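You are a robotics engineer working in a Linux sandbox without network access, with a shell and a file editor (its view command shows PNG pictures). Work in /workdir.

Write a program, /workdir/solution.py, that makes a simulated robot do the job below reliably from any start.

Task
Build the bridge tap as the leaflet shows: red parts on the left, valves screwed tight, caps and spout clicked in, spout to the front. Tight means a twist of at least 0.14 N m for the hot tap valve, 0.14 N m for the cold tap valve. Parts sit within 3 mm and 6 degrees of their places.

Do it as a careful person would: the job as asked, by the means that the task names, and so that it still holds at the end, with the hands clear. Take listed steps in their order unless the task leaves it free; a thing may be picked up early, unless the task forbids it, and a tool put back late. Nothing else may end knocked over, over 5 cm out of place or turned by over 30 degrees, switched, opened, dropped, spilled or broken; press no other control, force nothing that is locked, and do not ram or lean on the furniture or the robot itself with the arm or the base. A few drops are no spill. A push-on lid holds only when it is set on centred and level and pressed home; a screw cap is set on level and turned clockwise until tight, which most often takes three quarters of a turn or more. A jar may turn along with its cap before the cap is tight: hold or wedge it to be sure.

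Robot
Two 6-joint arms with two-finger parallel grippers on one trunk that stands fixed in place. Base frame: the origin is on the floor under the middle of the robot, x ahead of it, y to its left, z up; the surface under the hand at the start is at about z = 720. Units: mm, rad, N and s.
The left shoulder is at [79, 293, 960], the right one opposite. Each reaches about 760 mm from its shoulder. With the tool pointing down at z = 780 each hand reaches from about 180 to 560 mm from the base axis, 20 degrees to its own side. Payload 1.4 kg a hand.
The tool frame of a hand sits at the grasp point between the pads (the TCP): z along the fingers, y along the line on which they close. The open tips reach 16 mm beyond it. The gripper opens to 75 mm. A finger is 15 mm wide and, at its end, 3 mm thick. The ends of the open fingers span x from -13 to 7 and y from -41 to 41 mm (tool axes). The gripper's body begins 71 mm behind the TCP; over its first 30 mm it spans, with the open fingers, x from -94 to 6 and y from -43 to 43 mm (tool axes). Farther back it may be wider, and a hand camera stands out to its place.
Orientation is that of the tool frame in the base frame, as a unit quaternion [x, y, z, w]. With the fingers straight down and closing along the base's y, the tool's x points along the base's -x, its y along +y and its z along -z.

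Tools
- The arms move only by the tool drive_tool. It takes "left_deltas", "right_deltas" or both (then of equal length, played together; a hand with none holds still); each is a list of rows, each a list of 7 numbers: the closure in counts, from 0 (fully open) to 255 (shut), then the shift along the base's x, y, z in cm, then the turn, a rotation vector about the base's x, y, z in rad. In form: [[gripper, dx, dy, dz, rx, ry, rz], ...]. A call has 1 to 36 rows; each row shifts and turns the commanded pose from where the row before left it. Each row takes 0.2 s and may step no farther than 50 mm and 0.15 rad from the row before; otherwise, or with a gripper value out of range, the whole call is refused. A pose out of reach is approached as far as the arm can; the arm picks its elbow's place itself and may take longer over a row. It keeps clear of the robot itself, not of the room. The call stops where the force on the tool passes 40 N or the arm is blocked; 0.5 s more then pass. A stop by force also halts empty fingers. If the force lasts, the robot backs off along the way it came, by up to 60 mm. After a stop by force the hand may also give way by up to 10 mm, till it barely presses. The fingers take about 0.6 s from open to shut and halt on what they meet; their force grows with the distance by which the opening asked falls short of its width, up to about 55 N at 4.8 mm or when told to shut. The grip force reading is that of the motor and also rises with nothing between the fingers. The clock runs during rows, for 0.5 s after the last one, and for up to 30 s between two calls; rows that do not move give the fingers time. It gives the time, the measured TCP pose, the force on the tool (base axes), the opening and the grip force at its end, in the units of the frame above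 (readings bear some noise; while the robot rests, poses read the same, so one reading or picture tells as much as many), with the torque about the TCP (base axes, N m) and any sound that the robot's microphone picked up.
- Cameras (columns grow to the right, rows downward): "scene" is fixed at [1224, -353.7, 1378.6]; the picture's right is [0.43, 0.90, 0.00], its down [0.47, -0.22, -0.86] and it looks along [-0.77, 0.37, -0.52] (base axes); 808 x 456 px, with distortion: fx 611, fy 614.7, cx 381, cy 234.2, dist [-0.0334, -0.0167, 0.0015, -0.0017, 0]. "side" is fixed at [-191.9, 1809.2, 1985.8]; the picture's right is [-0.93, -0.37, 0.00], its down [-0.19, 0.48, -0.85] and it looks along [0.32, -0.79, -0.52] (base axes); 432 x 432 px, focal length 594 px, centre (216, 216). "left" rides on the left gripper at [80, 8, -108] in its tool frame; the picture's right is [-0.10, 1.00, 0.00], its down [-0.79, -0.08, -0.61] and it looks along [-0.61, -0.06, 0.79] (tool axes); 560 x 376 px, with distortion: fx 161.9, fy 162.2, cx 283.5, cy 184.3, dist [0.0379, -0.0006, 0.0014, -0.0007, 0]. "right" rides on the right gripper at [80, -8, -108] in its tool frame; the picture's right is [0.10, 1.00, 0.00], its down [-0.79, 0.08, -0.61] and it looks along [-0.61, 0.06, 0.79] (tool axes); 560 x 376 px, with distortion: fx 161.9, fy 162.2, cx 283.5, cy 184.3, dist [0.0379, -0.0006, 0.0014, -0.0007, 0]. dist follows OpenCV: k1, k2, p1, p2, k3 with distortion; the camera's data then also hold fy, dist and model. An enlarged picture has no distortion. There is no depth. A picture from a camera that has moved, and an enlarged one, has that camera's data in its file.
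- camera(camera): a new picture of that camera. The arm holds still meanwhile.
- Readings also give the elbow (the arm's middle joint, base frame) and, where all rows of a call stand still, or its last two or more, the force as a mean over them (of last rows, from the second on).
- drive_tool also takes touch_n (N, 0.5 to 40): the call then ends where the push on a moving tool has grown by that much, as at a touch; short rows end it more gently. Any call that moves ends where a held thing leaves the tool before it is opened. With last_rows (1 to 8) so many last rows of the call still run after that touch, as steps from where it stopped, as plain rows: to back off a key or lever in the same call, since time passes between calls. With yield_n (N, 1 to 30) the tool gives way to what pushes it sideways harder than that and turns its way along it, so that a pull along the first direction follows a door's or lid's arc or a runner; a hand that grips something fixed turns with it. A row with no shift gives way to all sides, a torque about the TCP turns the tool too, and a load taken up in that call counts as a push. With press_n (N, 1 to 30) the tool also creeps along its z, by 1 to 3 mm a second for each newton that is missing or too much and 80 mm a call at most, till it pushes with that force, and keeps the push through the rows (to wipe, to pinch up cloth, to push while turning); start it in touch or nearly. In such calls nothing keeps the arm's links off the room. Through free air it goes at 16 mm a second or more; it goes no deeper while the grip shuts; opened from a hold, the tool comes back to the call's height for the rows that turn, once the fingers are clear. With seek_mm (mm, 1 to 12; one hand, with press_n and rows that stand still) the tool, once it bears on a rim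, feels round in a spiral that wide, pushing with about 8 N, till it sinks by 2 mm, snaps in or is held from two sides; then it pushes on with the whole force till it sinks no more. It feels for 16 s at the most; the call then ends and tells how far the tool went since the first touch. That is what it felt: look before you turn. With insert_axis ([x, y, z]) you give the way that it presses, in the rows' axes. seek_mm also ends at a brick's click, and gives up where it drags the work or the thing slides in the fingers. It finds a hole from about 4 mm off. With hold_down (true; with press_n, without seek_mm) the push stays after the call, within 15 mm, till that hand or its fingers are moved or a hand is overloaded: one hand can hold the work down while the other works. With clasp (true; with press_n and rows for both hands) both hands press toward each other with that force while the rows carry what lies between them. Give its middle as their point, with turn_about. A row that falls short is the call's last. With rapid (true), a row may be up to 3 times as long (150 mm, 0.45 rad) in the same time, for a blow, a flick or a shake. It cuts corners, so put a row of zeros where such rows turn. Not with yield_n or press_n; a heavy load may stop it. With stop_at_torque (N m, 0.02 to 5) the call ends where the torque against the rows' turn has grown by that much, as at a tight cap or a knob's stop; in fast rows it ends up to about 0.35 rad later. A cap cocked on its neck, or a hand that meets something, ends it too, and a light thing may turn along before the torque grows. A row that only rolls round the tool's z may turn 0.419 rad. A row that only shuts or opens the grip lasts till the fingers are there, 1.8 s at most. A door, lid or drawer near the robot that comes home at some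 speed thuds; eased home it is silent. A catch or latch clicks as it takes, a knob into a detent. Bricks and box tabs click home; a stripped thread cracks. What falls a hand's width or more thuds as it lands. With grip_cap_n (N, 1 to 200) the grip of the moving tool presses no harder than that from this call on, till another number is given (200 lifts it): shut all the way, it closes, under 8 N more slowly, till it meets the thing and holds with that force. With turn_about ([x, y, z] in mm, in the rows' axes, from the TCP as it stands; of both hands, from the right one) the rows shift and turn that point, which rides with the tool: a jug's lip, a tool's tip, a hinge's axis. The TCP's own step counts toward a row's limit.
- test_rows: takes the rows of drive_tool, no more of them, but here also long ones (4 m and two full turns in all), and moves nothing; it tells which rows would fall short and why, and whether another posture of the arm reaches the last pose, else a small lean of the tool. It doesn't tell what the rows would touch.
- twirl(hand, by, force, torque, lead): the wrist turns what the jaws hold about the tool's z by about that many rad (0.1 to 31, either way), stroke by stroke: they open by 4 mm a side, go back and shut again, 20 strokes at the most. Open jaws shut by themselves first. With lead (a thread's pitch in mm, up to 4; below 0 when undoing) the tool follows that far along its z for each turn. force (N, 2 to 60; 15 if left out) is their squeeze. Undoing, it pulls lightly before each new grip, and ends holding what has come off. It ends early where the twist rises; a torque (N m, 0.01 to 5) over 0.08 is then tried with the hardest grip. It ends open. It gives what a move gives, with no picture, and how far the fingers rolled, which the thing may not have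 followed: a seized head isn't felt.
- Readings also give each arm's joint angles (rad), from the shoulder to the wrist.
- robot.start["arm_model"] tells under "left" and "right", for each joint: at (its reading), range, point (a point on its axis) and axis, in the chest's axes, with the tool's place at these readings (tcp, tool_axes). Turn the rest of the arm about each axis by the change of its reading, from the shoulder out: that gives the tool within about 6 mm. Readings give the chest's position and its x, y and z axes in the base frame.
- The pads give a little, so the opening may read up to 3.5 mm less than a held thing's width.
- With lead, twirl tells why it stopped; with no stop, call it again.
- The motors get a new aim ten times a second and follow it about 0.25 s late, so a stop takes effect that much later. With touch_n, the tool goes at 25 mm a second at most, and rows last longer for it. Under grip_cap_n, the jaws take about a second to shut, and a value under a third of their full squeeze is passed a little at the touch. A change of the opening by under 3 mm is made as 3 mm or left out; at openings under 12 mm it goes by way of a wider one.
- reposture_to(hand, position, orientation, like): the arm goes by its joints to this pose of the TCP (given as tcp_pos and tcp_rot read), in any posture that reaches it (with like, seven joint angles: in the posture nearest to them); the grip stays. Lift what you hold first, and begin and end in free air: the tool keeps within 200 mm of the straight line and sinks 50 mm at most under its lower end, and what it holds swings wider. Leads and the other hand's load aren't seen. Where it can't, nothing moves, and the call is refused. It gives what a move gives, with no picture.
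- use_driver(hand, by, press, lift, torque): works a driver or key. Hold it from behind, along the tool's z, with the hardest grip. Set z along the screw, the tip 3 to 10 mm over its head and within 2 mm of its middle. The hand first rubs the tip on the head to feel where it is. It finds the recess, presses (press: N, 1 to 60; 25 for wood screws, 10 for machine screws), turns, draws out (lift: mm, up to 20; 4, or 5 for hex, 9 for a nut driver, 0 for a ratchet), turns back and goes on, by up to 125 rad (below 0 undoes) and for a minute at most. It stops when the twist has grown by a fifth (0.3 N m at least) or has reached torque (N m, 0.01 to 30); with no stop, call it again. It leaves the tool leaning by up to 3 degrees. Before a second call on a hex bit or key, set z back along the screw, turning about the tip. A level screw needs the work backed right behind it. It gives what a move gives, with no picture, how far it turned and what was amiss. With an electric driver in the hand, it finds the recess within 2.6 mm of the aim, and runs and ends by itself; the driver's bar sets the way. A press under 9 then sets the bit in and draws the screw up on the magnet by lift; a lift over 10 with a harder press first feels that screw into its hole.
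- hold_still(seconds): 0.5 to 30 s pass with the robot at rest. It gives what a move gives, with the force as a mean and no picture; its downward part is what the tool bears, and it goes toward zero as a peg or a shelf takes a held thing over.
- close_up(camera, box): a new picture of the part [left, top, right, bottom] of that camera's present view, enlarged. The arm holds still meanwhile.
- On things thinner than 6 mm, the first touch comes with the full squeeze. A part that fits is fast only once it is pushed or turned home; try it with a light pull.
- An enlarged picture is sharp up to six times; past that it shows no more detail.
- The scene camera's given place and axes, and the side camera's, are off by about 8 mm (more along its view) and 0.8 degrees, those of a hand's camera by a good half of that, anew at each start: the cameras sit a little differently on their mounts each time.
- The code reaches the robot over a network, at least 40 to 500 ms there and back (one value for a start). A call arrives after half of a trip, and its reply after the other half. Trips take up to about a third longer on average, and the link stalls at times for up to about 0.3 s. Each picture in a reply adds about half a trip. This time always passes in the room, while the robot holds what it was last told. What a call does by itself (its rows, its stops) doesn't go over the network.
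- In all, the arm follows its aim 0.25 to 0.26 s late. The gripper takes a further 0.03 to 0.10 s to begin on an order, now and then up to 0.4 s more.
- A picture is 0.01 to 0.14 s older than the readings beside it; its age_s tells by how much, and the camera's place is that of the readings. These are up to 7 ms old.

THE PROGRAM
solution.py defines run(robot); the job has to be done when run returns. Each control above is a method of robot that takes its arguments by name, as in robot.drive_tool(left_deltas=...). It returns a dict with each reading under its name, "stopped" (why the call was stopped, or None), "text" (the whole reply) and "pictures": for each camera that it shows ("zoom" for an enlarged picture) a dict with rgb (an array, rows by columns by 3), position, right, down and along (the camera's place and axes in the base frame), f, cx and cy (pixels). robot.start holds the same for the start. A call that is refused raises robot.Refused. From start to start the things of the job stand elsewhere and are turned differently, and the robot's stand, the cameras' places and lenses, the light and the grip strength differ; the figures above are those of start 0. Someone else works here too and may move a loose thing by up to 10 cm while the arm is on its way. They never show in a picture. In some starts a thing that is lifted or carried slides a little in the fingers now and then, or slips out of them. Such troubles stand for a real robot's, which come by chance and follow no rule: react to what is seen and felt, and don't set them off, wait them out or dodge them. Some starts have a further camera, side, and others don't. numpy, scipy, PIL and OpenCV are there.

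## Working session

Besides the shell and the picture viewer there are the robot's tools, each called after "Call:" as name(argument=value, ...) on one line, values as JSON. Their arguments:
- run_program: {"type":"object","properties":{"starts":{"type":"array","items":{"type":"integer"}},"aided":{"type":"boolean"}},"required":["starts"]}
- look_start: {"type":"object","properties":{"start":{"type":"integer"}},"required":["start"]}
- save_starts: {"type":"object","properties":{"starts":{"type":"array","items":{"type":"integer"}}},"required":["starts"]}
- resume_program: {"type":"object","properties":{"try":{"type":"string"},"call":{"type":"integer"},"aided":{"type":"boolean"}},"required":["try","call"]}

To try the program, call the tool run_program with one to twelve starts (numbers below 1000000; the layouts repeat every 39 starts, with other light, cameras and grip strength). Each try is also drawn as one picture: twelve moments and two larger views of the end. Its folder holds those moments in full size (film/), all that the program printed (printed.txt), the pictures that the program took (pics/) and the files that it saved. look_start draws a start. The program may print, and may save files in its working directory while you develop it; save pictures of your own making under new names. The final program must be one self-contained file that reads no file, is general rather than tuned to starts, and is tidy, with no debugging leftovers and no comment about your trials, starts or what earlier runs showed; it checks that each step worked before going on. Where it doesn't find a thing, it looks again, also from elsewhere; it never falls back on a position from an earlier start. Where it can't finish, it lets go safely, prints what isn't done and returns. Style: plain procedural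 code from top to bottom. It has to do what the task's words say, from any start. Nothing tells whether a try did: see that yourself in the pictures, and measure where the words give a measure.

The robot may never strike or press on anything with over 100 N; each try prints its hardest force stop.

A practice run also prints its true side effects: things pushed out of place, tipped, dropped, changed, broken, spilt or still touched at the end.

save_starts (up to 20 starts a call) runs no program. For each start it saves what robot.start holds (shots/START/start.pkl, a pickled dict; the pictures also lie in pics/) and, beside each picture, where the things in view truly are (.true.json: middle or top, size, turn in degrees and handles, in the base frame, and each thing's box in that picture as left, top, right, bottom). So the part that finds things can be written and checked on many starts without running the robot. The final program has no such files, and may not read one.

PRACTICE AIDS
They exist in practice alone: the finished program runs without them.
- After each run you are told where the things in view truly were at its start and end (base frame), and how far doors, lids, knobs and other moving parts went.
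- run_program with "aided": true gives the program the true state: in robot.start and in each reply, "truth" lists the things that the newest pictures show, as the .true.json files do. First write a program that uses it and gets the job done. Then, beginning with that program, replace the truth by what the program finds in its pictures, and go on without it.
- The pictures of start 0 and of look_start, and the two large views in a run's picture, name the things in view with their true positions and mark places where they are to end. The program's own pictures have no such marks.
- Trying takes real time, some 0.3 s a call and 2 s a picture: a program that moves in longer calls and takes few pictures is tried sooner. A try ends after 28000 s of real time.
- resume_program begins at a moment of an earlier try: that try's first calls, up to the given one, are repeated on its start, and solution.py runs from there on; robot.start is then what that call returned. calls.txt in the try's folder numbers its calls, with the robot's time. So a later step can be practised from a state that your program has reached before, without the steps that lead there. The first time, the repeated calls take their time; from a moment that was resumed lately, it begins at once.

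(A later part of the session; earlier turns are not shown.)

Call:
resume_program(try="021_start15", call=221, aided=true)

```text
start 15: the program ran to its end; ended at 818 s after 199 calls; force stops 1, the hardest at 40 N; side effects: none; picture: runs/024_start15/film.png
truly, at the start (base frame, mm): deck flange middle [459.0, 234.0, 744.0], turned -166.0 degrees; deck flange middle [348.0, 290.0, 726.0], turned -139.0 degrees; bridge body middle [428.0, -40.0, 777.0], turned -90.0 degrees; valve shroud middle [328.0, -16.0, 732.0], turned 90.0 degrees; cross handle middle [324.0, -135.0, 728.0], turned 96.0 degrees; valve shroud middle [491.0, -252.0, 750.0], turned 1.0 degrees; cross handle middle [432.0, -388.0, 746.0], turned -78.0 degrees; spout bush middle [463.0, 161.0, 755.0], turned 77.0 degrees; hot tap valve middle [655.0, -235.0, 774.0], turned -90.0 degrees; hot index cap middle [420.0, -235.0, 744.0], turned -90.0 degrees; cold tap valve middle [655.0, -300.0, 774.0], turned -90.0 degrees; cold index cap middle [420.0, -295.0, 744.0], turned -90.0 degrees; swan neck spout middle [611.0, 237.0, 760.0], turned 110.0 degrees; oak tap deck middle [560.0, -40.0, 770.0], turned -90.0 degrees; tap kit board middle [540.0, -40.0, 740.0], turned -90.0 degrees
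truly, at the end (base frame, mm): deck flange middle [560.0, -130.0, 774.0], turned 165.0 degrees; deck flange middle [560.0, 51.0, 774.0], turned -164.0 degrees; bridge body middle [560.0, -39.0, 819.0], turned -90.0 degrees; valve shroud middle [328.0, -16.0, 732.0], turned 90.0 degrees; cross handle middle [324.0, -135.0, 728.0], turned 96.0 degrees; valve shroud middle [491.0, -252.0, 750.0], turned 1.0 degrees; cross handle middle [432.0, -388.0, 746.0], turned -78.0 degrees; spout bush middle [422.0, 110.0, 755.0], turned 78.0 degrees; hot tap valve middle [561.0, 51.0, 870.0], turned -58.0 degrees; hot index cap middle [420.0, -235.0, 744.0], turned -90.0 degrees; cold tap valve middle [560.0, -129.0, 864.0], turned -35.0 degrees; cold index cap middle [420.0, -295.0, 744.0], turned -90.0 degrees; swan neck spout middle [611.0, 237.0, 760.0], turned 112.0 degrees; oak tap deck middle [561.0, -40.0, 770.0], turned -90.0 degrees; tap kit board middle [540.0, -40.0, 740.0], turned -90.0 degrees; bridge tap leaflet middle [852.0, 150.0, 853.0], turned -86.0 degrees
```

```bash
cd /workdir/runs; grep -v -e MARK -e steer 024_start15/log.txt | cut -c1-190; cat 024_start15/printed.txt | tail
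```

```text
[221 0] range [ 80. -60.]
[223 408] #46 valve 0.64 0.55 h 5.95 yaw 44.0
[225 412] #47 valve 0.54 0.51 h 5.25 yaw 43.9
[232 424] REPLY ['stopped in row 2 (right hand): the force on the tool passed its limit at 40 N (the readings are from after the stop); the commanded pose is now the measured one'] []
[237 437] stroke 0 gap 7.70 turned -140.34 of -140.00 off [ 2.85  4.99 -2.48] [-4.1  -1.6   0.4   0.17 -0.13  0.05]
[239 438] #48 valve 0.67 0.51 h 4.37 yaw 20.8
[241 445] #49 valve 0.52 0.53 h 4.53 yaw 20.6
[247 459] stroke 1 gap 7.90 turned -140.11 of -140.00 off [-4.82 -0.22 -1.01] [2.2  1.4  1.3  0.3  0.06 0.05]
[249 460] #50 valve 0.70 0.55 h 3.83 yaw 1.6
[251 467] #51 valve 0.51 0.56 h 3.93 yaw 1.7
[262 488] stroke 2 gap 7.90 turned -140.28 of -140.00 off [-3.59 -0.87 -0.28] [-1.2  -0.5   0.4   0.26  0.01 -0.01]
[264 489] #52 valve 0.68 0.51 h 3.00 yaw 42.6
[266 496] #53 valve 0.51 0.55 h 3.21 yaw 42.2
[277 518] stroke 3 gap 7.90 turned -140.14 of -140.00 off [-5.31 -1.6  -0.11] [ 1.4   0.3  -0.4   0.15  0.06  0.01]
[279 518] #54 valve 0.69 0.51 h 2.21 yaw 24.2
[281 525] #55 valve 0.53 0.54 h 2.66 yaw 24.0
[285 537] stroke 4 gap 7.70 turned -140.33 of -140.00 off [-2.81 -1.42 -0.66] [ 7.    4.4   3.7   0.14  0.04 -0.04]
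[287 538] #56 valve 0.69 0.54 h 1.62 yaw 5.4
[289 545] #57 valve 0.54 0.57 h 1.90 yaw 5.2
[300 568] stroke 5 gap 7.00 turned -140.49 of -140.00 off [ 12.62  16.05 -17.41] [-2.2  -0.9  -7.    0.08 -0.24  0.02]
[302 569] #58 valve 0.65 0.49 h 0.96 yaw 52.2
[304 576] #59 valve 0.51 0.56 h 1.26 yaw 52.7
[310 591] stroke 6 gap 7.70 turned -140.22 of -140.00 off [-3.66 -1.9  -1.27] [ 1.5   0.4   0.1   0.2  -0.01  0.04]
[312 592] #60 valve 0.67 0.50 h 0.35 yaw 32.4
[314 598] #61 valve 0.52 0.51 h 0.60 yaw 32.0
[321 614] stroke 7 gap 7.70 turned -139.57 of -140.00 off [-2.59 -2.12 -1.27] [2.5  0.5  2.3  0.2  0.02 0.1 ]
[323 615] #62 valve 0.67 0.51 h -0.18 yaw 55.7
[325 622] #63 valve 0.50 0.56 h 0.06 yaw 55.7
[332 638] stroke 8 gap 7.70 turned -139.91 of -140.00 off [-1.5  -5.31  0.25] [6.   2.1  4.2  0.15 0.04 0.06]
[334 639] #64 valve 0.68 0.52 h -0.27 yaw 55.5
[336 646] #65 valve 0.53 0.56 h -0.22 yaw 55.3
[345 664] stroke 9 gap 7.70 turned -140.03 of -140.00 off [-1.27 -5.02 -0.07] [7.4  4.5  4.8  0.05 0.07 0.06]
[347 665] #66 valve 0.67 0.50 h -0.22 yaw 53.1
[349 672] #67 valve 0.53 0.55 h -0.10 yaw 53.8
[360 693] stroke 10 gap 7.70 turned -139.89 of -140.00 off [-0.75 -5.14 -0.17] [ 8.3   3.4   2.8   0.   -0.03  0.04]
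[362 694] #68 valve 0.68 0.50 h -0.19 yaw 53.2
[364 701] #69 valve 0.54 0.55 h -0.31 yaw 53.7
[375 722] stroke 11 gap 7.70 turned -139.53 of -140.00 off [-0.35 -1.74  0.81] [ 2.5   1.5   0.5   0.   -0.07  0.11]
[377 724] #70 valve 0.70 0.50 h -0.20 yaw 53.3
[379 730] #71 valve 0.51 0.55 h -0.21 yaw 53.6
[386 746] stroke 12 gap 7.70 turned -139.93 of -140.00 off [-1.55 -5.93 -0.03] [ 3.3   0.9  -0.3   0.1  -0.07  0.09]
[388 747] #72 valve 0.68 0.50 h -0.20 yaw 52.6
[390 754] #73 valve 0.52 0.59 h -0.24 yaw 53.2
[394 766] stroke 13 gap 7.70 turned -139.68 of -140.00 off [-2.49 -2.94 -0.22] [ 5.7   3.2   4.7  -0.04  0.03  0.06]
[396 767] #74 valve 0.70 0.51 h -0.14 yaw 52.8
[398 774] #75 valve 0.51 0.54 h -0.12 yaw 52.9
[409 796] stroke 14 gap 7.70 turned -140.03 of -140.00 off [-0.66 -6.07  0.52] [ 6.8   2.9   4.    0.08 -0.01  0.08]
[411 797] #76 valve 0.67 0.51 h -0.13 yaw 52.7
[413 804] #77 valve 0.52 0.56 h -0.06 yaw 53.0
[418 817] stroke 15 gap 7.70 turned -139.95 of -140.00 off [-0.68 -4.71  0.29] [-0.4  -0.8   0.7   0.07 -0.1   0.05]
[420 818] #78 valve 0.68 0.49 h -0.23 yaw 52.8
```

```bash
cd /workdir; ls; ls dev; wc -l dev/*.py
```

```text
dev
lay.py
mont.py
pics
runs
shots
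solution.py
start0
truth_all.txt
__pycache__
base0.py
c1.py
c2.py
c3.py
cal_fits.pkl
dbg.py
dims.json
dims.py
exp_insert.py
fake.py
fits_body.pkl
fits_bush.pkl
fits_cap.pkl
fits_deck.pkl
fits_flange.pkl
fits_handle.pkl
fits_shroud.pkl
fits_spout.pkl
fits_valve.pkl
hooks.py
kin.py
old
p_arm.py
p_fit.py
p_hold.py
p_math.py
p_parts.py
p_plan.py
p_see.py
p_solid.py
p_start.py
p_work.py
plot.py
refine.py
stub.py
t1.py
t2.py
t3.py
t4.py
tr.py
   72 dev/base0.py
   25 dev/c1.py
   48 dev/c2.py
   34 dev/c3.py
   20 dev/dbg.py
  110 dev/dims.py
   24 dev/exp_insert.py
   33 dev/fake.py
   49 dev/hooks.py
   26 dev/kin.py
  141 dev/p_arm.py
  117 dev/p_fit.py
  196 dev/p_hold.py
   86 dev/p_math.py
  119 dev/p_parts.py
  195 dev/p_plan.py
  119 dev/p_see.py
  179 dev/p_solid.py
   46 dev/p_start.py
   40 dev/p_work.py
   21 dev/plot.py
   34 dev/refine.py
   15 dev/stub.py
   26 dev/t1.py
   24 dev/t2.py
   12 dev/t3.py
   10 dev/t4.py
   25 dev/tr.py
 1846 total
```

```bash
cd /workdir/dev; cat p_math.py p_solid.py p_fit.py
```

```text
import itertools

import numpy as np
import cv2
from scipy.optimize import least_squares
from scipy.spatial import ConvexHull
from scipy.spatial.transform import Rotation

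X, Y, Z = np.eye(3)


# ---------------------------------------------------------------- poses (4 x 4, mm)

def unit(v):
    return np.asarray(v, float) / (np.linalg.norm(v) + 1e-12)


def rot(vector):
    return cv2.Rodrigues(np.array(vector, float))[0]


def rotvec(R):
    return Rotation.from_matrix(R).as_rotvec()


def pose(p=(0, 0, 0), R=None):
    T = np.eye(4)
    T[:3, 3] = p
    if R is not None:
        T[:3, :3] = R
    return T


def inv(T):
    return pose(-T[:3, :3].T @ T[:3, 3], T[:3, :3].T)


def apply(T, points):
    points = np.asarray(points, float)
    if T.ndim == 3:
        return points @ T[:, :3, :3].transpose(0, 2, 1) + (T[:, :3, 3] if points.ndim == 1 else T[:, None, :3, 3])
    return points @ T[:3, :3].T + T[:3, 3]


def shifted(T, by):
    return pose(by) @ T


def turned(T, vector, about):
    R = rot(vector)
    return pose(about - R @ about, R) @ T


def swing(a, b):
    """The smallest rotation vector that takes direction a to direction b."""
    a, b = unit(a), unit(b)
    c = np.cross(a, b)
    if np.linalg.norm(c) < 1e-9:
        return np.zeros(3) if a @ b > 0 else np.pi * unit(np.cross(a, Y if abs(a[0]) > .9 else X))
    return unit(c) * np.arctan2(np.linalg.norm(c), a @ b)


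def wrap(angle, period=2 * np.pi):
    return (angle + period / 2) % period - period / 2


def heading(v):
    return np.arctan2(v[1], v[0])


def lean(T):
    return np.arccos(np.clip(T[2, 2], -1, 1))


def spin(angle):
    return pose(R=rot(Z * angle))


def between(A, B, share):
    return pose(A[:3, 3] + share * (B - A)[:3, 3], rot(share * rotvec(B[:3, :3] @ A[:3, :3].T)) @ A[:3, :3])


def tool_pose(p, azimuth, pitch):
    """The tool at p, leaning from straight down by pitch toward the azimuth."""
    return pose(p, rot(Z * azimuth) @ rot(-Y * pitch) @ np.diag([-1., 1, -1]))
from hooks import log, show, mark, trace  # dev
from p_math import *

# ---------------------------------------------------------------- solids and their outlines

def lathe(profile, origin=(0, 0, 0), axis=Z, seen=True):
    """A turned solid. The profile runs anticlockwise through (radius, height, is the corner a visible line)."""
    a = np.array(profile, float)
    d = np.diff(a[:, :2], axis=0)
    length = np.linalg.norm(d, axis=1)
    along = d / length[:, None]
    normal = np.c_[along[:, 1], -along[:, 0]]
    T = pose(origin, rot(swing(Z, axis)))
    mid = (a[:, 1].max() + a[:, 1].min()) / 2
    return dict(T=T, rz=a[:, :2], line=a[:, 2] > 0, along=along, normal=normal, length=length, seen=seen,
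                level=(normal * a[:-1, :2]).sum(1), middle=apply(T, [0, 0, mid]),
                reach=np.hypot(a[:, 0], a[:, 1] - mid).max())


def hull(points, seen=True, lined=True):
    """The convex solid round these points. Without lined, only its silhouette shows."""
    points = np.array(points, float)
    h = ConvexHull(points)
    face, corner = np.nonzero(h.neighbors > np.arange(len(h.neighbors))[:, None])
    other = h.neighbors[face, corner]
    bent = (h.equations[face, :3] * h.equations[other, :3]).sum(1) < .9999
    face, corner, other = face[bent], corner[bent], other[bent]
    middle = points.mean(0)
    return dict(T=np.eye(4), normal=h.equations[:, :3], level=-h.equations[:, 3], seen=seen, lined=lined,
                start=points[h.simplices[face, (corner + 1) % 3]], end=points[h.simplices[face, (corner + 2) % 3]],
                faces=np.c_[face, other], middle=middle, reach=np.linalg.norm(points - middle, axis=1).max())


def box(x0, x1, y0, y1, z0, z1, seen=True):
    return hull([(x, y, z) for x in (x0, x1) for y in (y0, y1) for z in (z0, z1)], seen)


def moved(solids, T, seen=True):
    return [dict(s, T=T @ s['T'], middle=apply(T, s['middle']), seen=seen and s['seen']) for s in solids]


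def spread(lengths, step):
    """For pieces of these lengths: the piece and the fraction along it of evenly spaced samples."""
    count = np.maximum(1, np.round(lengths / step)).astype(int)
    piece = np.repeat(np.arange(len(count)), count)
    return piece, (np.arange(len(piece)) - (np.cumsum(count) - count)[piece] + .5) / count[piece]


def solid_outline(s, eye, step):
    """Points, tangents and outward directions of the lines that one solid shows to an eye (its own frame)."""
    if 'rz' not in s:
        facing = (s['normal'] @ eye > s['level'])[s['faces']].sum(1)
        shown = facing > 0 if s['lined'] else facing == 1
        start, run = s['start'][shown], (s['end'] - s['start'])[shown]
        length = np.linalg.norm(run, axis=1)
        i, t = spread(length, step)
        return start[i] + t[:, None] * run[i], (run / length[:, None])[i], s['normal'][s['faces'][shown]].sum(1)[i]
    rz, normal = s['rz'], s['normal']
    away, bearing = np.hypot(eye[0], eye[1]), heading(eye)
    i, t = spread(2 * np.pi * rz[:, 0], step)
    angle = 2 * np.pi * t
    before, after = np.maximum(i - 1, 0), np.minimum(i, len(normal) - 1)
    if np.allclose(rz[0], rz[-1]):
        before = (i - 1) % len(normal)
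    front = [normal[k, 0] * away * np.cos(angle) + normal[k, 1] * eye[2] > s['level'][k] for k in (before, after)]
    keep = ((front[0] != front[1]) | (s['line'][i] & front[0])) & (rz[i, 0] > 1) & (i < len(rz) - 1)
    rings = np.c_[rz[i], angle, np.zeros((len(i), 2)), np.ones(len(i)), normal[before] + normal[after]][keep]
    with np.errstate(divide='ignore', invalid='ignore'):
        graze = (s['level'] - normal[:, 1] * eye[2]) / (normal[:, 0] * away)
    k = np.flatnonzero((np.abs(graze) < 1) & (normal[:, 0] > 0) & (s['length'] > .4 * step))
    i, t = spread(s['length'][k], step)
    k = k[i]
    flank = np.c_[rz[k] + s['along'][k] * (t * s['length'][k])[:, None], np.arccos(graze[k]), s['along'][k],
                  np.zeros(len(k)), normal[k]]
    r, z, angle, dr, dz, around, nr, nz = np.r_[rings, flank, flank * [1, 1, -1, 1, 1, 1, 1, 1]].T
    c, n = np.cos(angle + bearing), np.sin(angle + bearing)
    return np.c_[r * c, r * n, z], np.c_[dr * c - around * n, dr * n + around * c, dz], np.c_[nr * c, nr * n, nz]


def hidden(solids, points, eye):
    """Which points have one of the solids between them and the eye."""
    out = np.zeros(len(points), bool)
    rays = eye - points
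    span = np.linalg.norm(rays, axis=1)
    rays = rays / span[:, None]
    for s in solids:
        to = s['middle'] - points
        ahead = np.clip((to * rays).sum(1), 0, span)
        k = np.flatnonzero(~out & (((to - ahead[:, None] * rays) ** 2).sum(1) < s['reach'] ** 2))
        if not len(k):
            continue
        p, d = apply(inv(s['T']), points[k]), rays[k] @ s['T'][:3, :3]
        with np.errstate(divide='ignore', invalid='ignore'):
            if 'rz' in s:
                nr, nz = s['normal'].T
                g, h = s['level'] - nz * p[:, 2:], -nz * d[:, 2:]
                a = nr ** 2 * (d[:, :2] ** 2).sum(1)[:, None] - h * h
                b = nr ** 2 * (p[:, :2] * d[:, :2]).sum(1)[:, None] - g * h
                c = nr ** 2 * (p[:, :2] ** 2).sum(1)[:, None] - g * g
                root = np.sqrt(b * b - a * c + 1e-9)
                for t in ((-b - root) / a, (-b + root) / a):
                    r = np.hypot(p[:, :1] + t * d[:, :1], p[:, 1:2] + t * d[:, 1:2]) - s['rz'][:-1, 0]
                    z = p[:, 2:] + t * d[:, 2:] - s['rz'][:-1, 1]
                    on = r * s['along'][:, 0] + z * s['along'][:, 1]
                    hit = (t > 0) & (t < span[k, None]) & (on >= 0) & (on <= s['length']) & (abs(r * nr + z * nz) < .05)
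                    out[k] |= hit.any(1)
            else:
                rate = d @ s['normal'].T
                t = (s['level'] - p @ s['normal'].T) / (rate + 1e-12)
                enter, leave = np.where(rate < 0, t, 0).max(1), np.where(rate >= 0, t, 1e9).min(1)
                out[k] |= (enter < leave) & (enter < span[k])
    return out


def outline(solids, T, view, screens=(), gap=6):
    """The visible lines of a thing at pose T, about gap pixels apart: points and tangents in the thing's frame."""
    eye = apply(inv(T), view['T'][:3, 3])
    found = []
    for s in solids:
        if s['seen']:
            step = gap * max(np.linalg.norm(s['middle'] - eye), 90) / view['f']
            p, t, n = solid_outline(s, apply(inv(s['T']), eye), step)
            found.append(np.c_[apply(s['T'], p), t @ s['T'][:3, :3].T, n @ s['T'][:3, :3].T])
    found = np.concatenate(found)
    found = found[in_view(view, apply(T, found[:, :3]), 3)]
    lifted = found[:, :3] + .25 * found[:, 6:]
    found = found[~hidden(list(solids) + moved(screens, inv(T)), lifted, eye)]
    return found[:, :3], found[:, 3:6]


def project(view, points):
    c = apply(inv(view['T']), points)
    return c[..., :2] / np.maximum(c[..., 2:], 1) * view['f'] + view['c'], c[..., 2]


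def in_view(view, points, margin=0):
    uv, depth = project(view, points)
    return (depth > 20) & (uv >= margin).all(-1) & (uv <= np.array(view['rgb'].shape[1::-1]) - 1 - margin).all(-1)


def distance(solids, points, far=40):
    """How far points are from the nearest of the solids (below 0 inside one), up to far."""
    flat = points.reshape(-1, 3)
    out = np.full(len(flat), float(far))
    low, high = flat.min(0), flat.max(0)
    for s in solids:
        span = s['reach'] + far
        if (s['middle'] < low - span).any() or (s['middle'] > high + span).any():
            continue
        k = np.flatnonzero(((flat - s['middle']) ** 2).sum(1) < span ** 2)
        p = apply(inv(s['T']), flat[k])
        if 'rz' in s:
            r, z = np.hypot(p[:, :1], p[:, 1:2]) - s['rz'][:-1, 0], p[:, 2:] - s['rz'][:-1, 1]
            on = r * s['along'][:, 0] + z * s['along'][:, 1]
            off = r * s['normal'][:, 0] + z * s['normal'][:, 1]
            d = np.sqrt((off ** 2 + (on - np.clip(on, 0, s['length'])) ** 2).min(1))
            rise = s['along'][:, 1] * s['length']
            d[(((z >= 0) != (z >= rise)) & (off * rise < 0)).sum(1) % 2 == 1] *= -1
        else:
            d = (p @ s['normal'].T - s['level']).max(1)
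        out[k] = np.minimum(out[k], d)
    return out.reshape(points.shape[:-1])


def skin(solids, step):
    """Points about a step apart over the solids: on the edges of flat-sided ones, all round turned ones."""
    found = []
    for s in solids:
        if 'rz' in s:
            i, t = spread(s['length'], step)
            ring = np.r_[s['rz'][i] + s['along'][i] * (t * s['length'][i])[:, None], s['rz'][s['line']]]
            i, t = spread(2 * np.pi * ring[:, 0], step)
            p = np.c_[ring[i, 0] * np.cos(2 * np.pi * t), ring[i, 0] * np.sin(2 * np.pi * t), ring[i, 1]]
        else:
            run = s['end'] - s['start']
            i, t = spread(np.linalg.norm(run, axis=1), step)
            p = np.r_[s['start'], s['end'], s['start'][i] + t[:, None] * run[i]]
        found.append(apply(s['T'], p))
    found = np.concatenate(found)
    return found[np.unique(np.round(found / (.6 * step)), axis=0, return_index=True)[1]]
from p_solid import *

# ---------------------------------------------------------------- fitting outlines to pictures

def make_view(picture):
    """A picture without distortion, with its camera pose and its maps of colour edges."""
    axes = np.array([picture['right'], picture['down'], picture['along']], float).T
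    u, _, v = np.linalg.svd(axes)
    rgb = np.asarray(picture['rgb'], np.float32)
    tone = np.sqrt(cv2.GaussianBlur(rgb, (0, 0), .9) + 8) * 16
    r, g, b = cv2.split(tone)
    layers = cv2.merge([(r + g + b) * .25, (r + g) * .6 - b * 1.2, (r - g) * 1.1])
    dx, dy = cv2.Sobel(layers, -1, 1, 0, scale=.125), cv2.Sobel(layers, -1, 0, 1, scale=.125)
    xx, yy, xy = (dx * dx).sum(2), (dy * dy).sum(2), (dx * dy).sum(2)
    faint = max(1.0, 5 * float(np.percentile(xx + yy, 30)))
    return dict(T=pose(picture['position'], u @ v), f=float(picture['f']), rgb=rgb,
                c=np.array([picture['cx'], picture['cy']], float) - .5,
                edges=cv2.merge([xx - yy, 2 * xy, xx + yy]) / faint)


def sample(image, uv):
    flat = np.ascontiguousarray(uv.reshape(len(uv), -1, 2), np.float32)
    return cv2.remap(image, flat, None, cv2.INTER_LINEAR).reshape(uv.shape[:-1] + image.shape[2:])


def across(view, T, points, tangents):
    """Pixels of outline points, and the picture's directions across the outline there."""
    uv = project(view, apply(T, points))[0]
    d = project(view, apply(T, points + .1 * tangents))[0] - uv
    d /= np.linalg.norm(d, axis=1)[:, None] + 1e-9
    return uv, np.c_[-d[:, 1], d[:, 0]]


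def edges_near(view, uv, normal, reach):
    """Offsets and weights of the like-directed edges on a short line across each outline point."""
    steps = np.arange(-reach - 1, reach + 2)
    e = sample(view['edges'], uv[:, None] + normal[:, None] * steps[:, None])
    aligned = e[..., 0] * (normal[:, :1] ** 2 - normal[:, 1:] ** 2) + e[..., 1] * 2 * normal[:, :1] * normal[:, 1:]
    size = np.sqrt(np.maximum(aligned + e[..., 2], 0) / 2)
    a, b, c = size[:, :-2], size[:, 1:-1], size[:, 2:]
    peak = (b >= a) & (b > c)
    weight = np.clip(aligned / (e[..., 2] + 2), 0, 1)[:, 1:-1] ** 3 * peak
    return steps[1:-1] + .5 * (a - c) / np.where(peak, a - 2 * b + c, -1) * peak, weight


def pixel_rates(view, T, points, normal, pivot):
    """How fast outline points cross the picture as the thing shifts, and turns about the pivot."""
    world = apply(T, points)
    c = apply(inv(view['T']), world)
    g = np.c_[normal, -(normal * c[:, :2]).sum(1) / c[:, 2]] * (view['f'] / c[:, 2:]) @ view['T'][:3, :3].T
    return np.c_[g, np.cross(world - pivot, g)]


def fit(solids, T, views, doubt, pivot=None, screens=(), reach=8, prior=None):
    """Moves a thing from pose T till its outline lies on the edges of the views. doubt is the spread of the prior
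    pose (three shifts, three turns about the pivot). Gives the pose, the share of outline found and the spread left."""
    prior = T if prior is None else prior
    local = np.zeros(3) if pivot is None else pivot
    stiffness = np.diag(1 / np.square(doubt))
    share, info = 0.0, stiffness
    for width in [w for w in (reach, reach / 2) if w > 3] + [3, 2]:
        pivot, rates, offsets, weights = apply(T, local), [], [], []
        for view in views:
            points, tangents = outline(solids, T, view, screens)
            if len(points) > 8:
                uv, normal = across(view, T, points, tangents)
                offset, weight = edges_near(view, uv, normal, int(1.5 * width) + 1)
                rates.append(pixel_rates(view, T, points, normal, pivot))
                offsets.append(offset)
                weights.append(weight)
        if not rates:
            return T, 0.0, np.array(doubt, float)
        rates, offsets, weights = map(np.concatenate, (rates, offsets, weights))
        off = np.r_[pivot - apply(prior, local), rotvec(T[:3, :3] @ prior[:3, :3].T)]
        step = np.zeros(6)
        for sigma in width * np.array([.6, .5, .42, .36, .3, .3]):
            miss = offsets - (rates @ step)[:, None]
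            belief = weights * np.exp(-.5 * (miss / sigma) ** 2)
            total = belief.sum(1)
            trust = total / (total + .15) / (3 * sigma ** 2)
            info = rates.T @ (rates * trust[:, None]) + stiffness
            pull = rates.T @ (trust * (belief * miss).sum(1) / (total + 1e-9)) - stiffness @ (off + step)
            step += np.linalg.solve(info, pull)
        share = float((weights * np.exp(-.5 * (offsets - (rates @ step)[:, None]) ** 2)).max(1).mean())
        T = shifted(turned(T, step[3:], pivot), step[:3])
    return T, share, np.sqrt(np.diag(np.linalg.inv(info)))


def coarse_map(view, blur):
    if ('coarse', blur) not in view:
        e = view['edges']
        soft = e[..., :2] / (e[..., 2:] + 6 + cv2.GaussianBlur(e[..., 2], (0, 0), 2.5)[..., None])
        view['coarse', blur] = cv2.GaussianBlur(soft, (0, 0), blur * .7)
    return view['coarse', blur]


def slide(solids, T, view, radius, pivot, screens=(), blur=2, keep=1):
    """The best places for a thing when it is slid across the view by up to radius (mm): (score, pose) each."""
    points, tangents = outline(solids, T, view, screens)
    if len(points) < 12:
        return []
    some = np.linspace(0, len(points) - 1, min(len(points), 220)).astype(int)
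    uv, n = across(view, T, points[some], tangents[some])
    scale = view['f'] / project(view, apply(T, pivot))[1]
    half = int(radius * scale / blur) + 1
    edge = half * blur
    field = coarse_map(view, blur)
    padded = cv2.copyMakeBorder(field, edge, edge + 1, edge, edge + 1, cv2.BORDER_CONSTANT)
    score = np.zeros((2 * half + 1, 2 * half + 1, 2), np.float32)
    wanted = np.c_[n[:, 0] ** 2 - n[:, 1] ** 2, 2 * n[:, 0] * n[:, 1]].astype(np.float32)
    for (u, v), w in zip(np.round(uv).astype(int), wanted):
        score += padded[v:v + 2 * edge + 1:blur, u:u + 2 * edge + 1:blur] * w
    score = score.sum(2) / len(uv)
    v, u = np.nonzero(score >= cv2.dilate(score, np.ones((5, 5), np.uint8)))
    best = np.argsort(-score[v, u])[:keep]
    return [(float(score[v[k], u[k]]), shifted(T, view['T'][:3, :2] @ [u[k] - half, v[k] - half] * blur / scale))
            for k in best]
```

```bash
cd /workdir/dev; cat p_arm.py p_parts.py
```

```text
from p_fit import *

# ---------------------------------------------------------------- the arms

# Joints: yaw, shoulder, elbow, wrist pitch, wrist yaw, roll. At zero the upper arm stands up and the tool points down.
LINKS = np.array([[20, 0, 0], [0, 0, 264], [245, 0, 60], [0, 0, -74], [0, 0, 0], [-44, 0, -166.3]])
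AXES = np.array([Z, Y, Y, Y, X, Z])
LOWEST = np.array([-2.58, -1.53, -1.53, -3.10, -1.53, -2.05])
HIGHEST = np.array([2.58, 2.05, 1.48, -.035, 1.53, 2.05])
ZERO = np.array([0, 0, 1, 1, 1, 0]) * np.pi / 2
SIGNS = dict(left=np.array([-1, 1, 1, 1, 1, 1]), right=np.array([1, 1, 1, 1, -1, -1]))
FRICTION = np.array([.009, .0035, .012, .012, .0145, .0135])  # by how much a sliding joint trails its command
LEVERAGE = np.array([0, 5.5e-5, 1.3e-5, 7e-5, 0, 0])  # and how much more for each mm that the hand stands out from it
DROOP = np.array([.0008, .003, .003, .001, -.001, .0008])
STIFFNESS = np.array([80, 80, 80, 10, 10, 10]) * 1000.0
FLIP = np.diag([-1., 1, -1])

ARMS = {}
WORLD = {}


def forward(arm, q):
    """The tool's pose for these joints, and how its point and turn change with each."""
    R, p, points, axes = np.eye(3), arm['hub'], [], []
    for angle, axis, link in zip(q, AXES, LINKS):
        points.append(p)
        axes.append(R @ axis)
        R = R @ rot(axis * angle)
        p = p + R @ link
    return pose(p, R @ FLIP), np.c_[np.cross(axes, p - np.array(points)), axes].T


def inverse(arm, T):
    """The joints for one pose or many; not a number where the arm is too short."""
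    R = T[..., :3, :3] @ FLIP
    w = T[..., :3, 3] - R @ LINKS[5] - arm['hub']
    yaw = np.arctan2(w[..., 1], w[..., 0])
    c, s = np.cos(yaw)[..., None], np.sin(yaw)[..., None]
    ahead, aside = c * R[..., 0, :] + s * R[..., 1, :], c * R[..., 1, :] - s * R[..., 0, :]
    pitch = wrap(np.arctan2(ahead[..., 2], R[..., 2, 2]) + 1) - 1
    r = np.hypot(w[..., 0], w[..., 1]) - LINKS[0, 0] - LINKS[3, 2] * np.sin(pitch)
    z = w[..., 2] - LINKS[3, 2] * np.cos(pitch)
    upper, fore = LINKS[1, 2], np.linalg.norm(LINKS[2])
    with np.errstate(invalid='ignore'):
        bend = np.arccos((r * r + z * z - upper ** 2 - fore ** 2) / (2 * upper * fore))
    shoulder = np.arctan2(r, z) - np.arctan2(fore * np.sin(bend), upper + fore * np.cos(bend))
    elbow = bend - np.arctan2(LINKS[2, 0], LINKS[2, 2])
    return np.stack([yaw, shoulder, elbow, pitch - shoulder - elbow, -np.arcsin(np.clip(aside[..., 2], -1, 1)),
                     np.arctan2(aside[..., 0], aside[..., 1])], -1)


def take_readings(reply):
    for hand, arm in ARMS.items():
        q = (np.array(reply[hand + '_joint angles'])[[0, 1, 3, 4, 5, 6]] - ZERO) * SIGNS[hand]
        T, J = forward(arm, q)
        arm['q'] = q + np.linalg.pinv(J[:3]) @ (reply[hand + '_tcp_pos'] - T[:3, 3])
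        arm['gap'] = reply[hand + '_finger_gap']
        arm['force'] = np.r_[reply[hand + '_contact_force'], reply[hand + '_torque']]
    WORLD['reply'] = reply
    return reply


def set_up_arms(robot):
    WORLD['robot'] = robot
    chest = np.array(robot.start['chest position'], float)
    for hand, y in (('left', 300), ('right', -300)):
        ARMS[hand] = dict(hand=hand, hub=chest.round() + [60, y, 0], grip=0, slack=np.zeros((2, 6)), load=None)
    take_readings(robot.start)
    for arm in ARMS.values():
        arm['aim'] = forward(arm, arm['q'])[0]


def send(arm, aims, **options):
    """Plays commanded joint sets, one a row (more rows where a step is too long). Tells whether all were played."""
    rows, last = [], arm['aim']
    for q in aims:
        T = forward(arm, np.clip(q, LOWEST + .005, HIGHEST - .005))[0]
        shift, turn = T[:3, 3] - last[:3, 3], rotvec(T[:3, :3] @ last[:3, :3].T)
        count = int(max(np.linalg.norm(shift) / 49, np.linalg.norm(turn) / .147)) + 1
        rows += [[arm['grip']] + (np.r_[shift / 10, turn] / count).tolist()] * count
        last = T
    arm['aim'] = last
    for part in np.array_split(rows, (len(rows) + 35) // 36):
        part = [[int(row[0])] + row[1:].tolist() for row in part]
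        reply = take_readings(WORLD['robot'].drive_tool(**{arm['hand'] + '_deltas': part}, **options))
        if reply['stopped']:
            regain(arm)
            return False
    return True


def regain(arm):
    """After a stop, gives the arm a known command again."""
    T = forward(arm, np.clip(at_rest(arm, arm['q']), LOWEST + .005, HIGHEST - .005))[0]
    try:
        reply = take_readings(WORLD['robot'].reposture_to(
            hand=arm['hand'], position=T[:3, 3].tolist(), orientation=Rotation.from_matrix(T[:3, :3]).as_quat().tolist(),
            like=list(WORLD['reply'][arm['hand'] + '_joint angles'])))
        arm['aim'] = forward(arm, arm['q'])[0] if reply['stopped'] else T
    except WORLD['robot'].Refused:
        arm['aim'] = forward(arm, arm['q'])[0]


def command(arm, q, side=0, push=np.zeros(6)):
    """What to command so that the joints come to q, each sliding to the given side (0: at rest) against its friction,
    while the tool bears its load and puts a force and torque (N, N mm) on the work."""
    T, J = forward(arm, q)
    load = np.zeros(6)
    if arm['load']:
        weight, centre = arm['load']
        load = weight * J.T @ np.r_[Z, np.cross(T[:3, :3] @ centre, Z)] / STIFFNESS
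    levers = J.T @ np.r_[Z, np.cross(T[:3, :3] @ [-44, 0, -110], Z)]
    band = FRICTION + LEVERAGE * np.abs(levers) + .06 * np.abs(load) + (arm['slack'][0] - arm['slack'][1]) / 2
    return q - DROOP + arm['slack'].mean(0) + side * band + load + J.T @ push / STIFFNESS


def at_rest(arm, q):
    """The command that leaves the joints at q. Under a load it lets friction bear a share, to stay near the tool."""
    lead = np.linalg.norm((forward(arm, command(arm, q))[0] - forward(arm, q)[0])[:3, 3])
    return command(arm, q, np.clip((lead - 35) / 30, 0, .75) * np.array([0, 1, .4, .5, 0, 0]))


def follow(arm, path, learn=True, push=np.zeros(6)):
    """Takes the joints through a path, and learns their friction from where they end."""
    side, last, aims = np.zeros(6), arm['q'], []
    for q in path:
        side = np.clip(side + (q - last) / .0012, -1, 1)
        aims.append(command(arm, q, side, push))
        last = q
    before = arm['q']  # dev
    done = send(arm, aims + aims[-1:] * 2 + [at_rest(arm, last)])
    trace(arm, before, last, side, aims[-1], learn, len(aims))  # dev
    if done and learn:
        miss = np.clip(last - arm['q'], -.012, .012) * .2
        arm['slack'] = np.clip(arm['slack'] + miss * np.array([side > .99, side < -.99]), -.012, .012)
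    return done


def eased(count):
    t = np.arange(1, count + 1) / count
    return t * t * (3 - 2 * t)
from p_solid import *

# ---------------------------------------------------------------- the kit, each part upright on its own origin

TABLE, BOARD = -48, -30  # heights under the deck's top
PAD = np.array([0, 0, 9.])  # the point between the finger pads that grips


def make_deck():
    solids = [box(-54.3, 54.3, -139.3, 139.3, -29.3, -.4)]
    for y in (-90, 90):
        solids.append(lathe([(9.9, 0, 1), (9.9, 30.5, 0), (7, 34, 1), (5.4, 34, 1), (5.4, 10, 0), (0, 10, 0)], (0, y, 0)))
        solids.append(lathe([(6.4, -1, 0), (6.4, .1, 1), (0, .1, 0)], (-42, y, 0)))
    return solids


def make_body():
    pillar = [(10.9, 20, 0), (10.9, 0, 1), (16.7, 0, 1), (16.7, 4, 1), (15, 7.3, 0), (15, 25.4, 0), (17.5, 32, 0),
              (17.5, 48.4, 0), (16, 55, 0), (16, 56, 1), (16, 63, 1), (18, 65.7, 1), (18, 70, 1), (10.2, 70, 1),
              (10.2, 50, 0), (0, 50, 0)]
    boss = [(0, 26, 0), (12.5, 26, 0), (15.75, 32.2, 0), (15.75, 73.7, 0), (17.4, 75, 1), (17.4, 78, 1), (12.6, 78, 1),
            (12.6, 50, 0), (0, 50, 0)]
    return [lathe([(9.65, -75, 0), (9.65, 75, 0)], (0, 0, 40.2), Y), lathe(boss), lathe(pillar, 90 * Y), lathe(pillar, -90 * Y)]


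def make_valve():
    nut = [(13.34 * np.cos(a), 13.34 * np.sin(a), z) for a in np.arange(6) * np.pi / 3 for z in (0, 12)]
    return [hull(nut), lathe([(0, -20, 0), (8.5, -20, 1), (9.7, -18.5, 0), (9.7, 0, 0)]),
            lathe([(10.4, 12, 0), (10.4, 12.5, 1), (7.7, 12.5, 1), (7.7, 19.9, 1), (4.1, 19.9, 1), (4.1, 46.1, 0),
                   (3, 48, 1), (0, 48, 0)])]


def make_handle():
    spoke = [(3.9, 11.3, 0), (3.2, 19.9, 0)] + [(5.5 * np.cos(a), 25.5 + 5.5 * np.sin(a), 0) for a in (-.5, 0, .5, 1, 1.57)]
    hub = lathe([(4.6, 0, 1), (11.3, 0, 1), (11.3, 13.75, 1), (10, 16, 1), (4.6, 16, 1), (4.6, 0, 1)])
    return [hub] + [lathe(spoke, 8.15 * Z, way) for way in (X, Y, -X, -Y)]


def make_spout():
    stem = [(0, 0, 0), (9.3, 0, 1), (9.8, 2.9, 0), (9.8, 23.5, 1), (14, 23.5, 1), (14, 29.7, 0), (11, 37.7, 1),
            (9.7, 37.7, 1), (9.7, 143.5, 0)]
    outlet = [(0, 110.9, 0), (11.25, 110.9, 1), (11.25, 126.1, 1), (9.7, 128.4, 0), (9.7, 143.5, 0)]
    bend = [np.array([60 * np.cos(a) - 60, 0, 143.5 + 60 * np.sin(a)]) for a in np.linspace(0, np.pi, 13)]
    return [lathe(stem), lathe(outlet, -120 * X)] + [lathe([(9.7, 0, 0), (9.7, np.linalg.norm(b - a), 0)], a, b - a)
                                                     for a, b in zip(bend, bend[1:])]


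def make_kind(solids, weight, order, entry, clear, catch, grips, offset=0):
    """weight: in N. order: into how many like positions the part turns (0: round). entry, clear: at what height over its seat it
    first bears, and is free to move aside. grips: width, pad height, range of the tool's lean (degrees) and cost."""
    count = order if order in (1, 4) else 24
    turns = [spin(a) for a in np.arange(count) * 2 * np.pi / count]
    sides = np.arange(24) * np.pi / 12 if order == 1 else [offset]
    holds = [(tool_pose(height * Z, side, np.radians(degrees)) @ pose(-PAD), width, cost)
             for width, height, first, last, cost in grips for degrees in np.arange(first, last + 1, 7.5) for side in sides]
    points = skin(solids, 9)
    return dict(solids=solids, weight=weight, order=order, entry=entry, clear=clear, catch=catch, turns=np.array(turns), skin=points,
                tip=points[:, 2].min() * Z, middle=(points.min(0) + points.max(0)) / 2, holds=np.array([h[0] for h in holds]),
                widths=np.array([h[1] for h in holds]), costs=np.array([h[2] for h in holds], float))


KINDS = dict(
    flange=make_kind([lathe([(10.9, 0, 1), (27, 0, 1), (27, 7.85, 1), (22, 10.1, 0), (16, 12, 0), (10.9, 12, 1),
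                             (10.9, 0, 1)])], .5, 0, 34, 34, 3.5, [(54, 11.3, -45, 67.5, 0), (54, 1, 112.5, 225, 0)]),
    body=make_kind(make_body(), 5.7, 1, 22, 22, 3, [(35, 63, -67.5, 157.5, 0)]),
    valve=make_kind(make_valve(), .7, 6, 20, 20, 1.7, [(8.2, 33, -60, 300, 0)]),
    shroud=make_kind([lathe([(14.2, 0, 1), (18.5, 0, 1), (18.5, 12.4, 0), (16.9, 17, 0), (12.2, 24, 1), (8.4, 24, 1),
                             (8.4, 14, 1), (14.2, 14, 1), (14.2, 0, 1)])], .3, 0, 12, 48, 1.4,
                     [(37, 11.8, -45, 67.5, 0), (37, 6, 75, 105, 0), (37, 3, 112.5, 225, 0), (37, 6, 232.5, 307.5, 0)]),
    handle=make_kind(make_handle(), .4, 4, 24, 24, 1.6, [(22.6, 16, -45, 67.5, 0), (22.6, .3, 112.5, 225, 0)], np.pi / 4),
    cap=make_kind([lathe([(0, 0, 0), (11, 0, 1), (11, 9.1, 0), (9.1, 10.3, 0), (8.8, 10.3, 1), (5.4, 11.6, 0),
                          (0, 12.2, 0)])], .1, 0, 8, 8, 1.4,
                  [(22, 11.3, -45, 67.5, 0), (22, 5, 75, 105, 0), (22, 1, 112.5, 225, 0), (22, 5, 232.5, 307.5, 0)]),
    bush=make_kind([lathe([(10.2, 0, 1), (11, 0, 1), (12.6, 1.5, 0), (12.6, 26, 1), (16, 26, 1), (16, 35, 1),
                           (10.2, 35, 1), (10.2, 0, 1)])], .3, 0, 26, 26, 1.6,
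                   [(32, 37, -45, 67.5, 0), (32, 30.5, 75, 105, 0), (25.2, 10, 112.5, 225, 0), (32, 30.5, 232.5, 307.5, 0)]),
    spout=make_kind(make_spout(), 2.5, 1, 23.5, 23.5, 1.3, [(19.4, 105, 45, 135, 0), (19.4, 105, 225, 315, 1)]))
DECK = make_deck()


def make_fingers(gap):
    solids = []
    for side in (1, -1):
        tip = [(6.1, 0, 16), (6.1, 2.8, 16), (6.5, 0, 15.6), (6.5, 2.8, 15.6), (-5.7, 0, 16), (-5.7, 2.8, 16)]
        knee = [(6.5, .7, -11.1), (6.5, 7.6, -11.1), (-29, .7, -11.1), (-29, 4.6, -11.1)]
        root = [(6.5, 2.3, -40), (6.5, 19.7, -40), (-53.7, 2.8, -40), (-53.7, 13.7, -40)]
        for corners in (tip + knee, knee + root):
            s = hull((np.array(corners) + Y * gap / 2) * [1, side, 1], lined=False)
            outer = (s['start'][:, 2] != s['end'][:, 2]) | (s['start'][:, 2] > 10)
            solids.append(dict(s, start=s['start'][outer], end=s['end'][outer], faces=s['faces'][outer]))
    return solids


def make_gripper(gap):
    solids = make_fingers(gap) + [box(-94, 6, -43, 43, -90, -71, False),
                                  lathe([(0, -195, 0), (30, -195, 0), (30, -90, 0), (0, -90, 0)], -44 * X, seen=False)]
    for side in (1, -1):
        corners = [(x, side * (gap / 2 + y), z) for y in (2, 25) for x, z in ((6.5, -40), (-54, -40), (6.5, -71), (-94, -71))]
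        solids.append(hull(corners, False))
    return solids


def make_feelers():
    """Points over the hand: place in the tool's frame, share of the opening that shifts it, room that it needs."""
    rows = []
    for side in (1, -1):
        for z, thick, room in ((15.6, 2.8, 1), (8, 4.2, 1.5), (0, 5.6, 2.5), (-11, 7.6, 3), (-25, 13.5, 4), (-40, 20, 5),
                               (-55, 25, 6), (-71, 25, 6)):
            far = -5.7 - .857 * (16 - z) if z > -50 else -94 + 1.2 * (z + 71)
            for x in np.linspace(6.2, far, 2 + int((6 - far) / 30)):
                rows += [(x, side * y, z, side / 2, room) for y in (0, thick)]
    rows += [(x, y, z, 0, 6) for x in (6, -44, -94) for y in (-43, -14, 14, 43) for z in (-71, -90)]
    rows += [(-44, 0, z, 0, 38) for z in (-120, -160, -195)] + [(x, 0, -120, 0, 12) for x in (5, 30, 55)]
    rows += [(88 - .61 * a + .79 * b, y, -118 + .79 * a + .61 * b, 0, 4)
             for a in (-12, 12) for b in (-12, 12) for y in (-20, -7, 7, 20)]
    return np.array(rows, float)


FEELERS = make_feelers()
```

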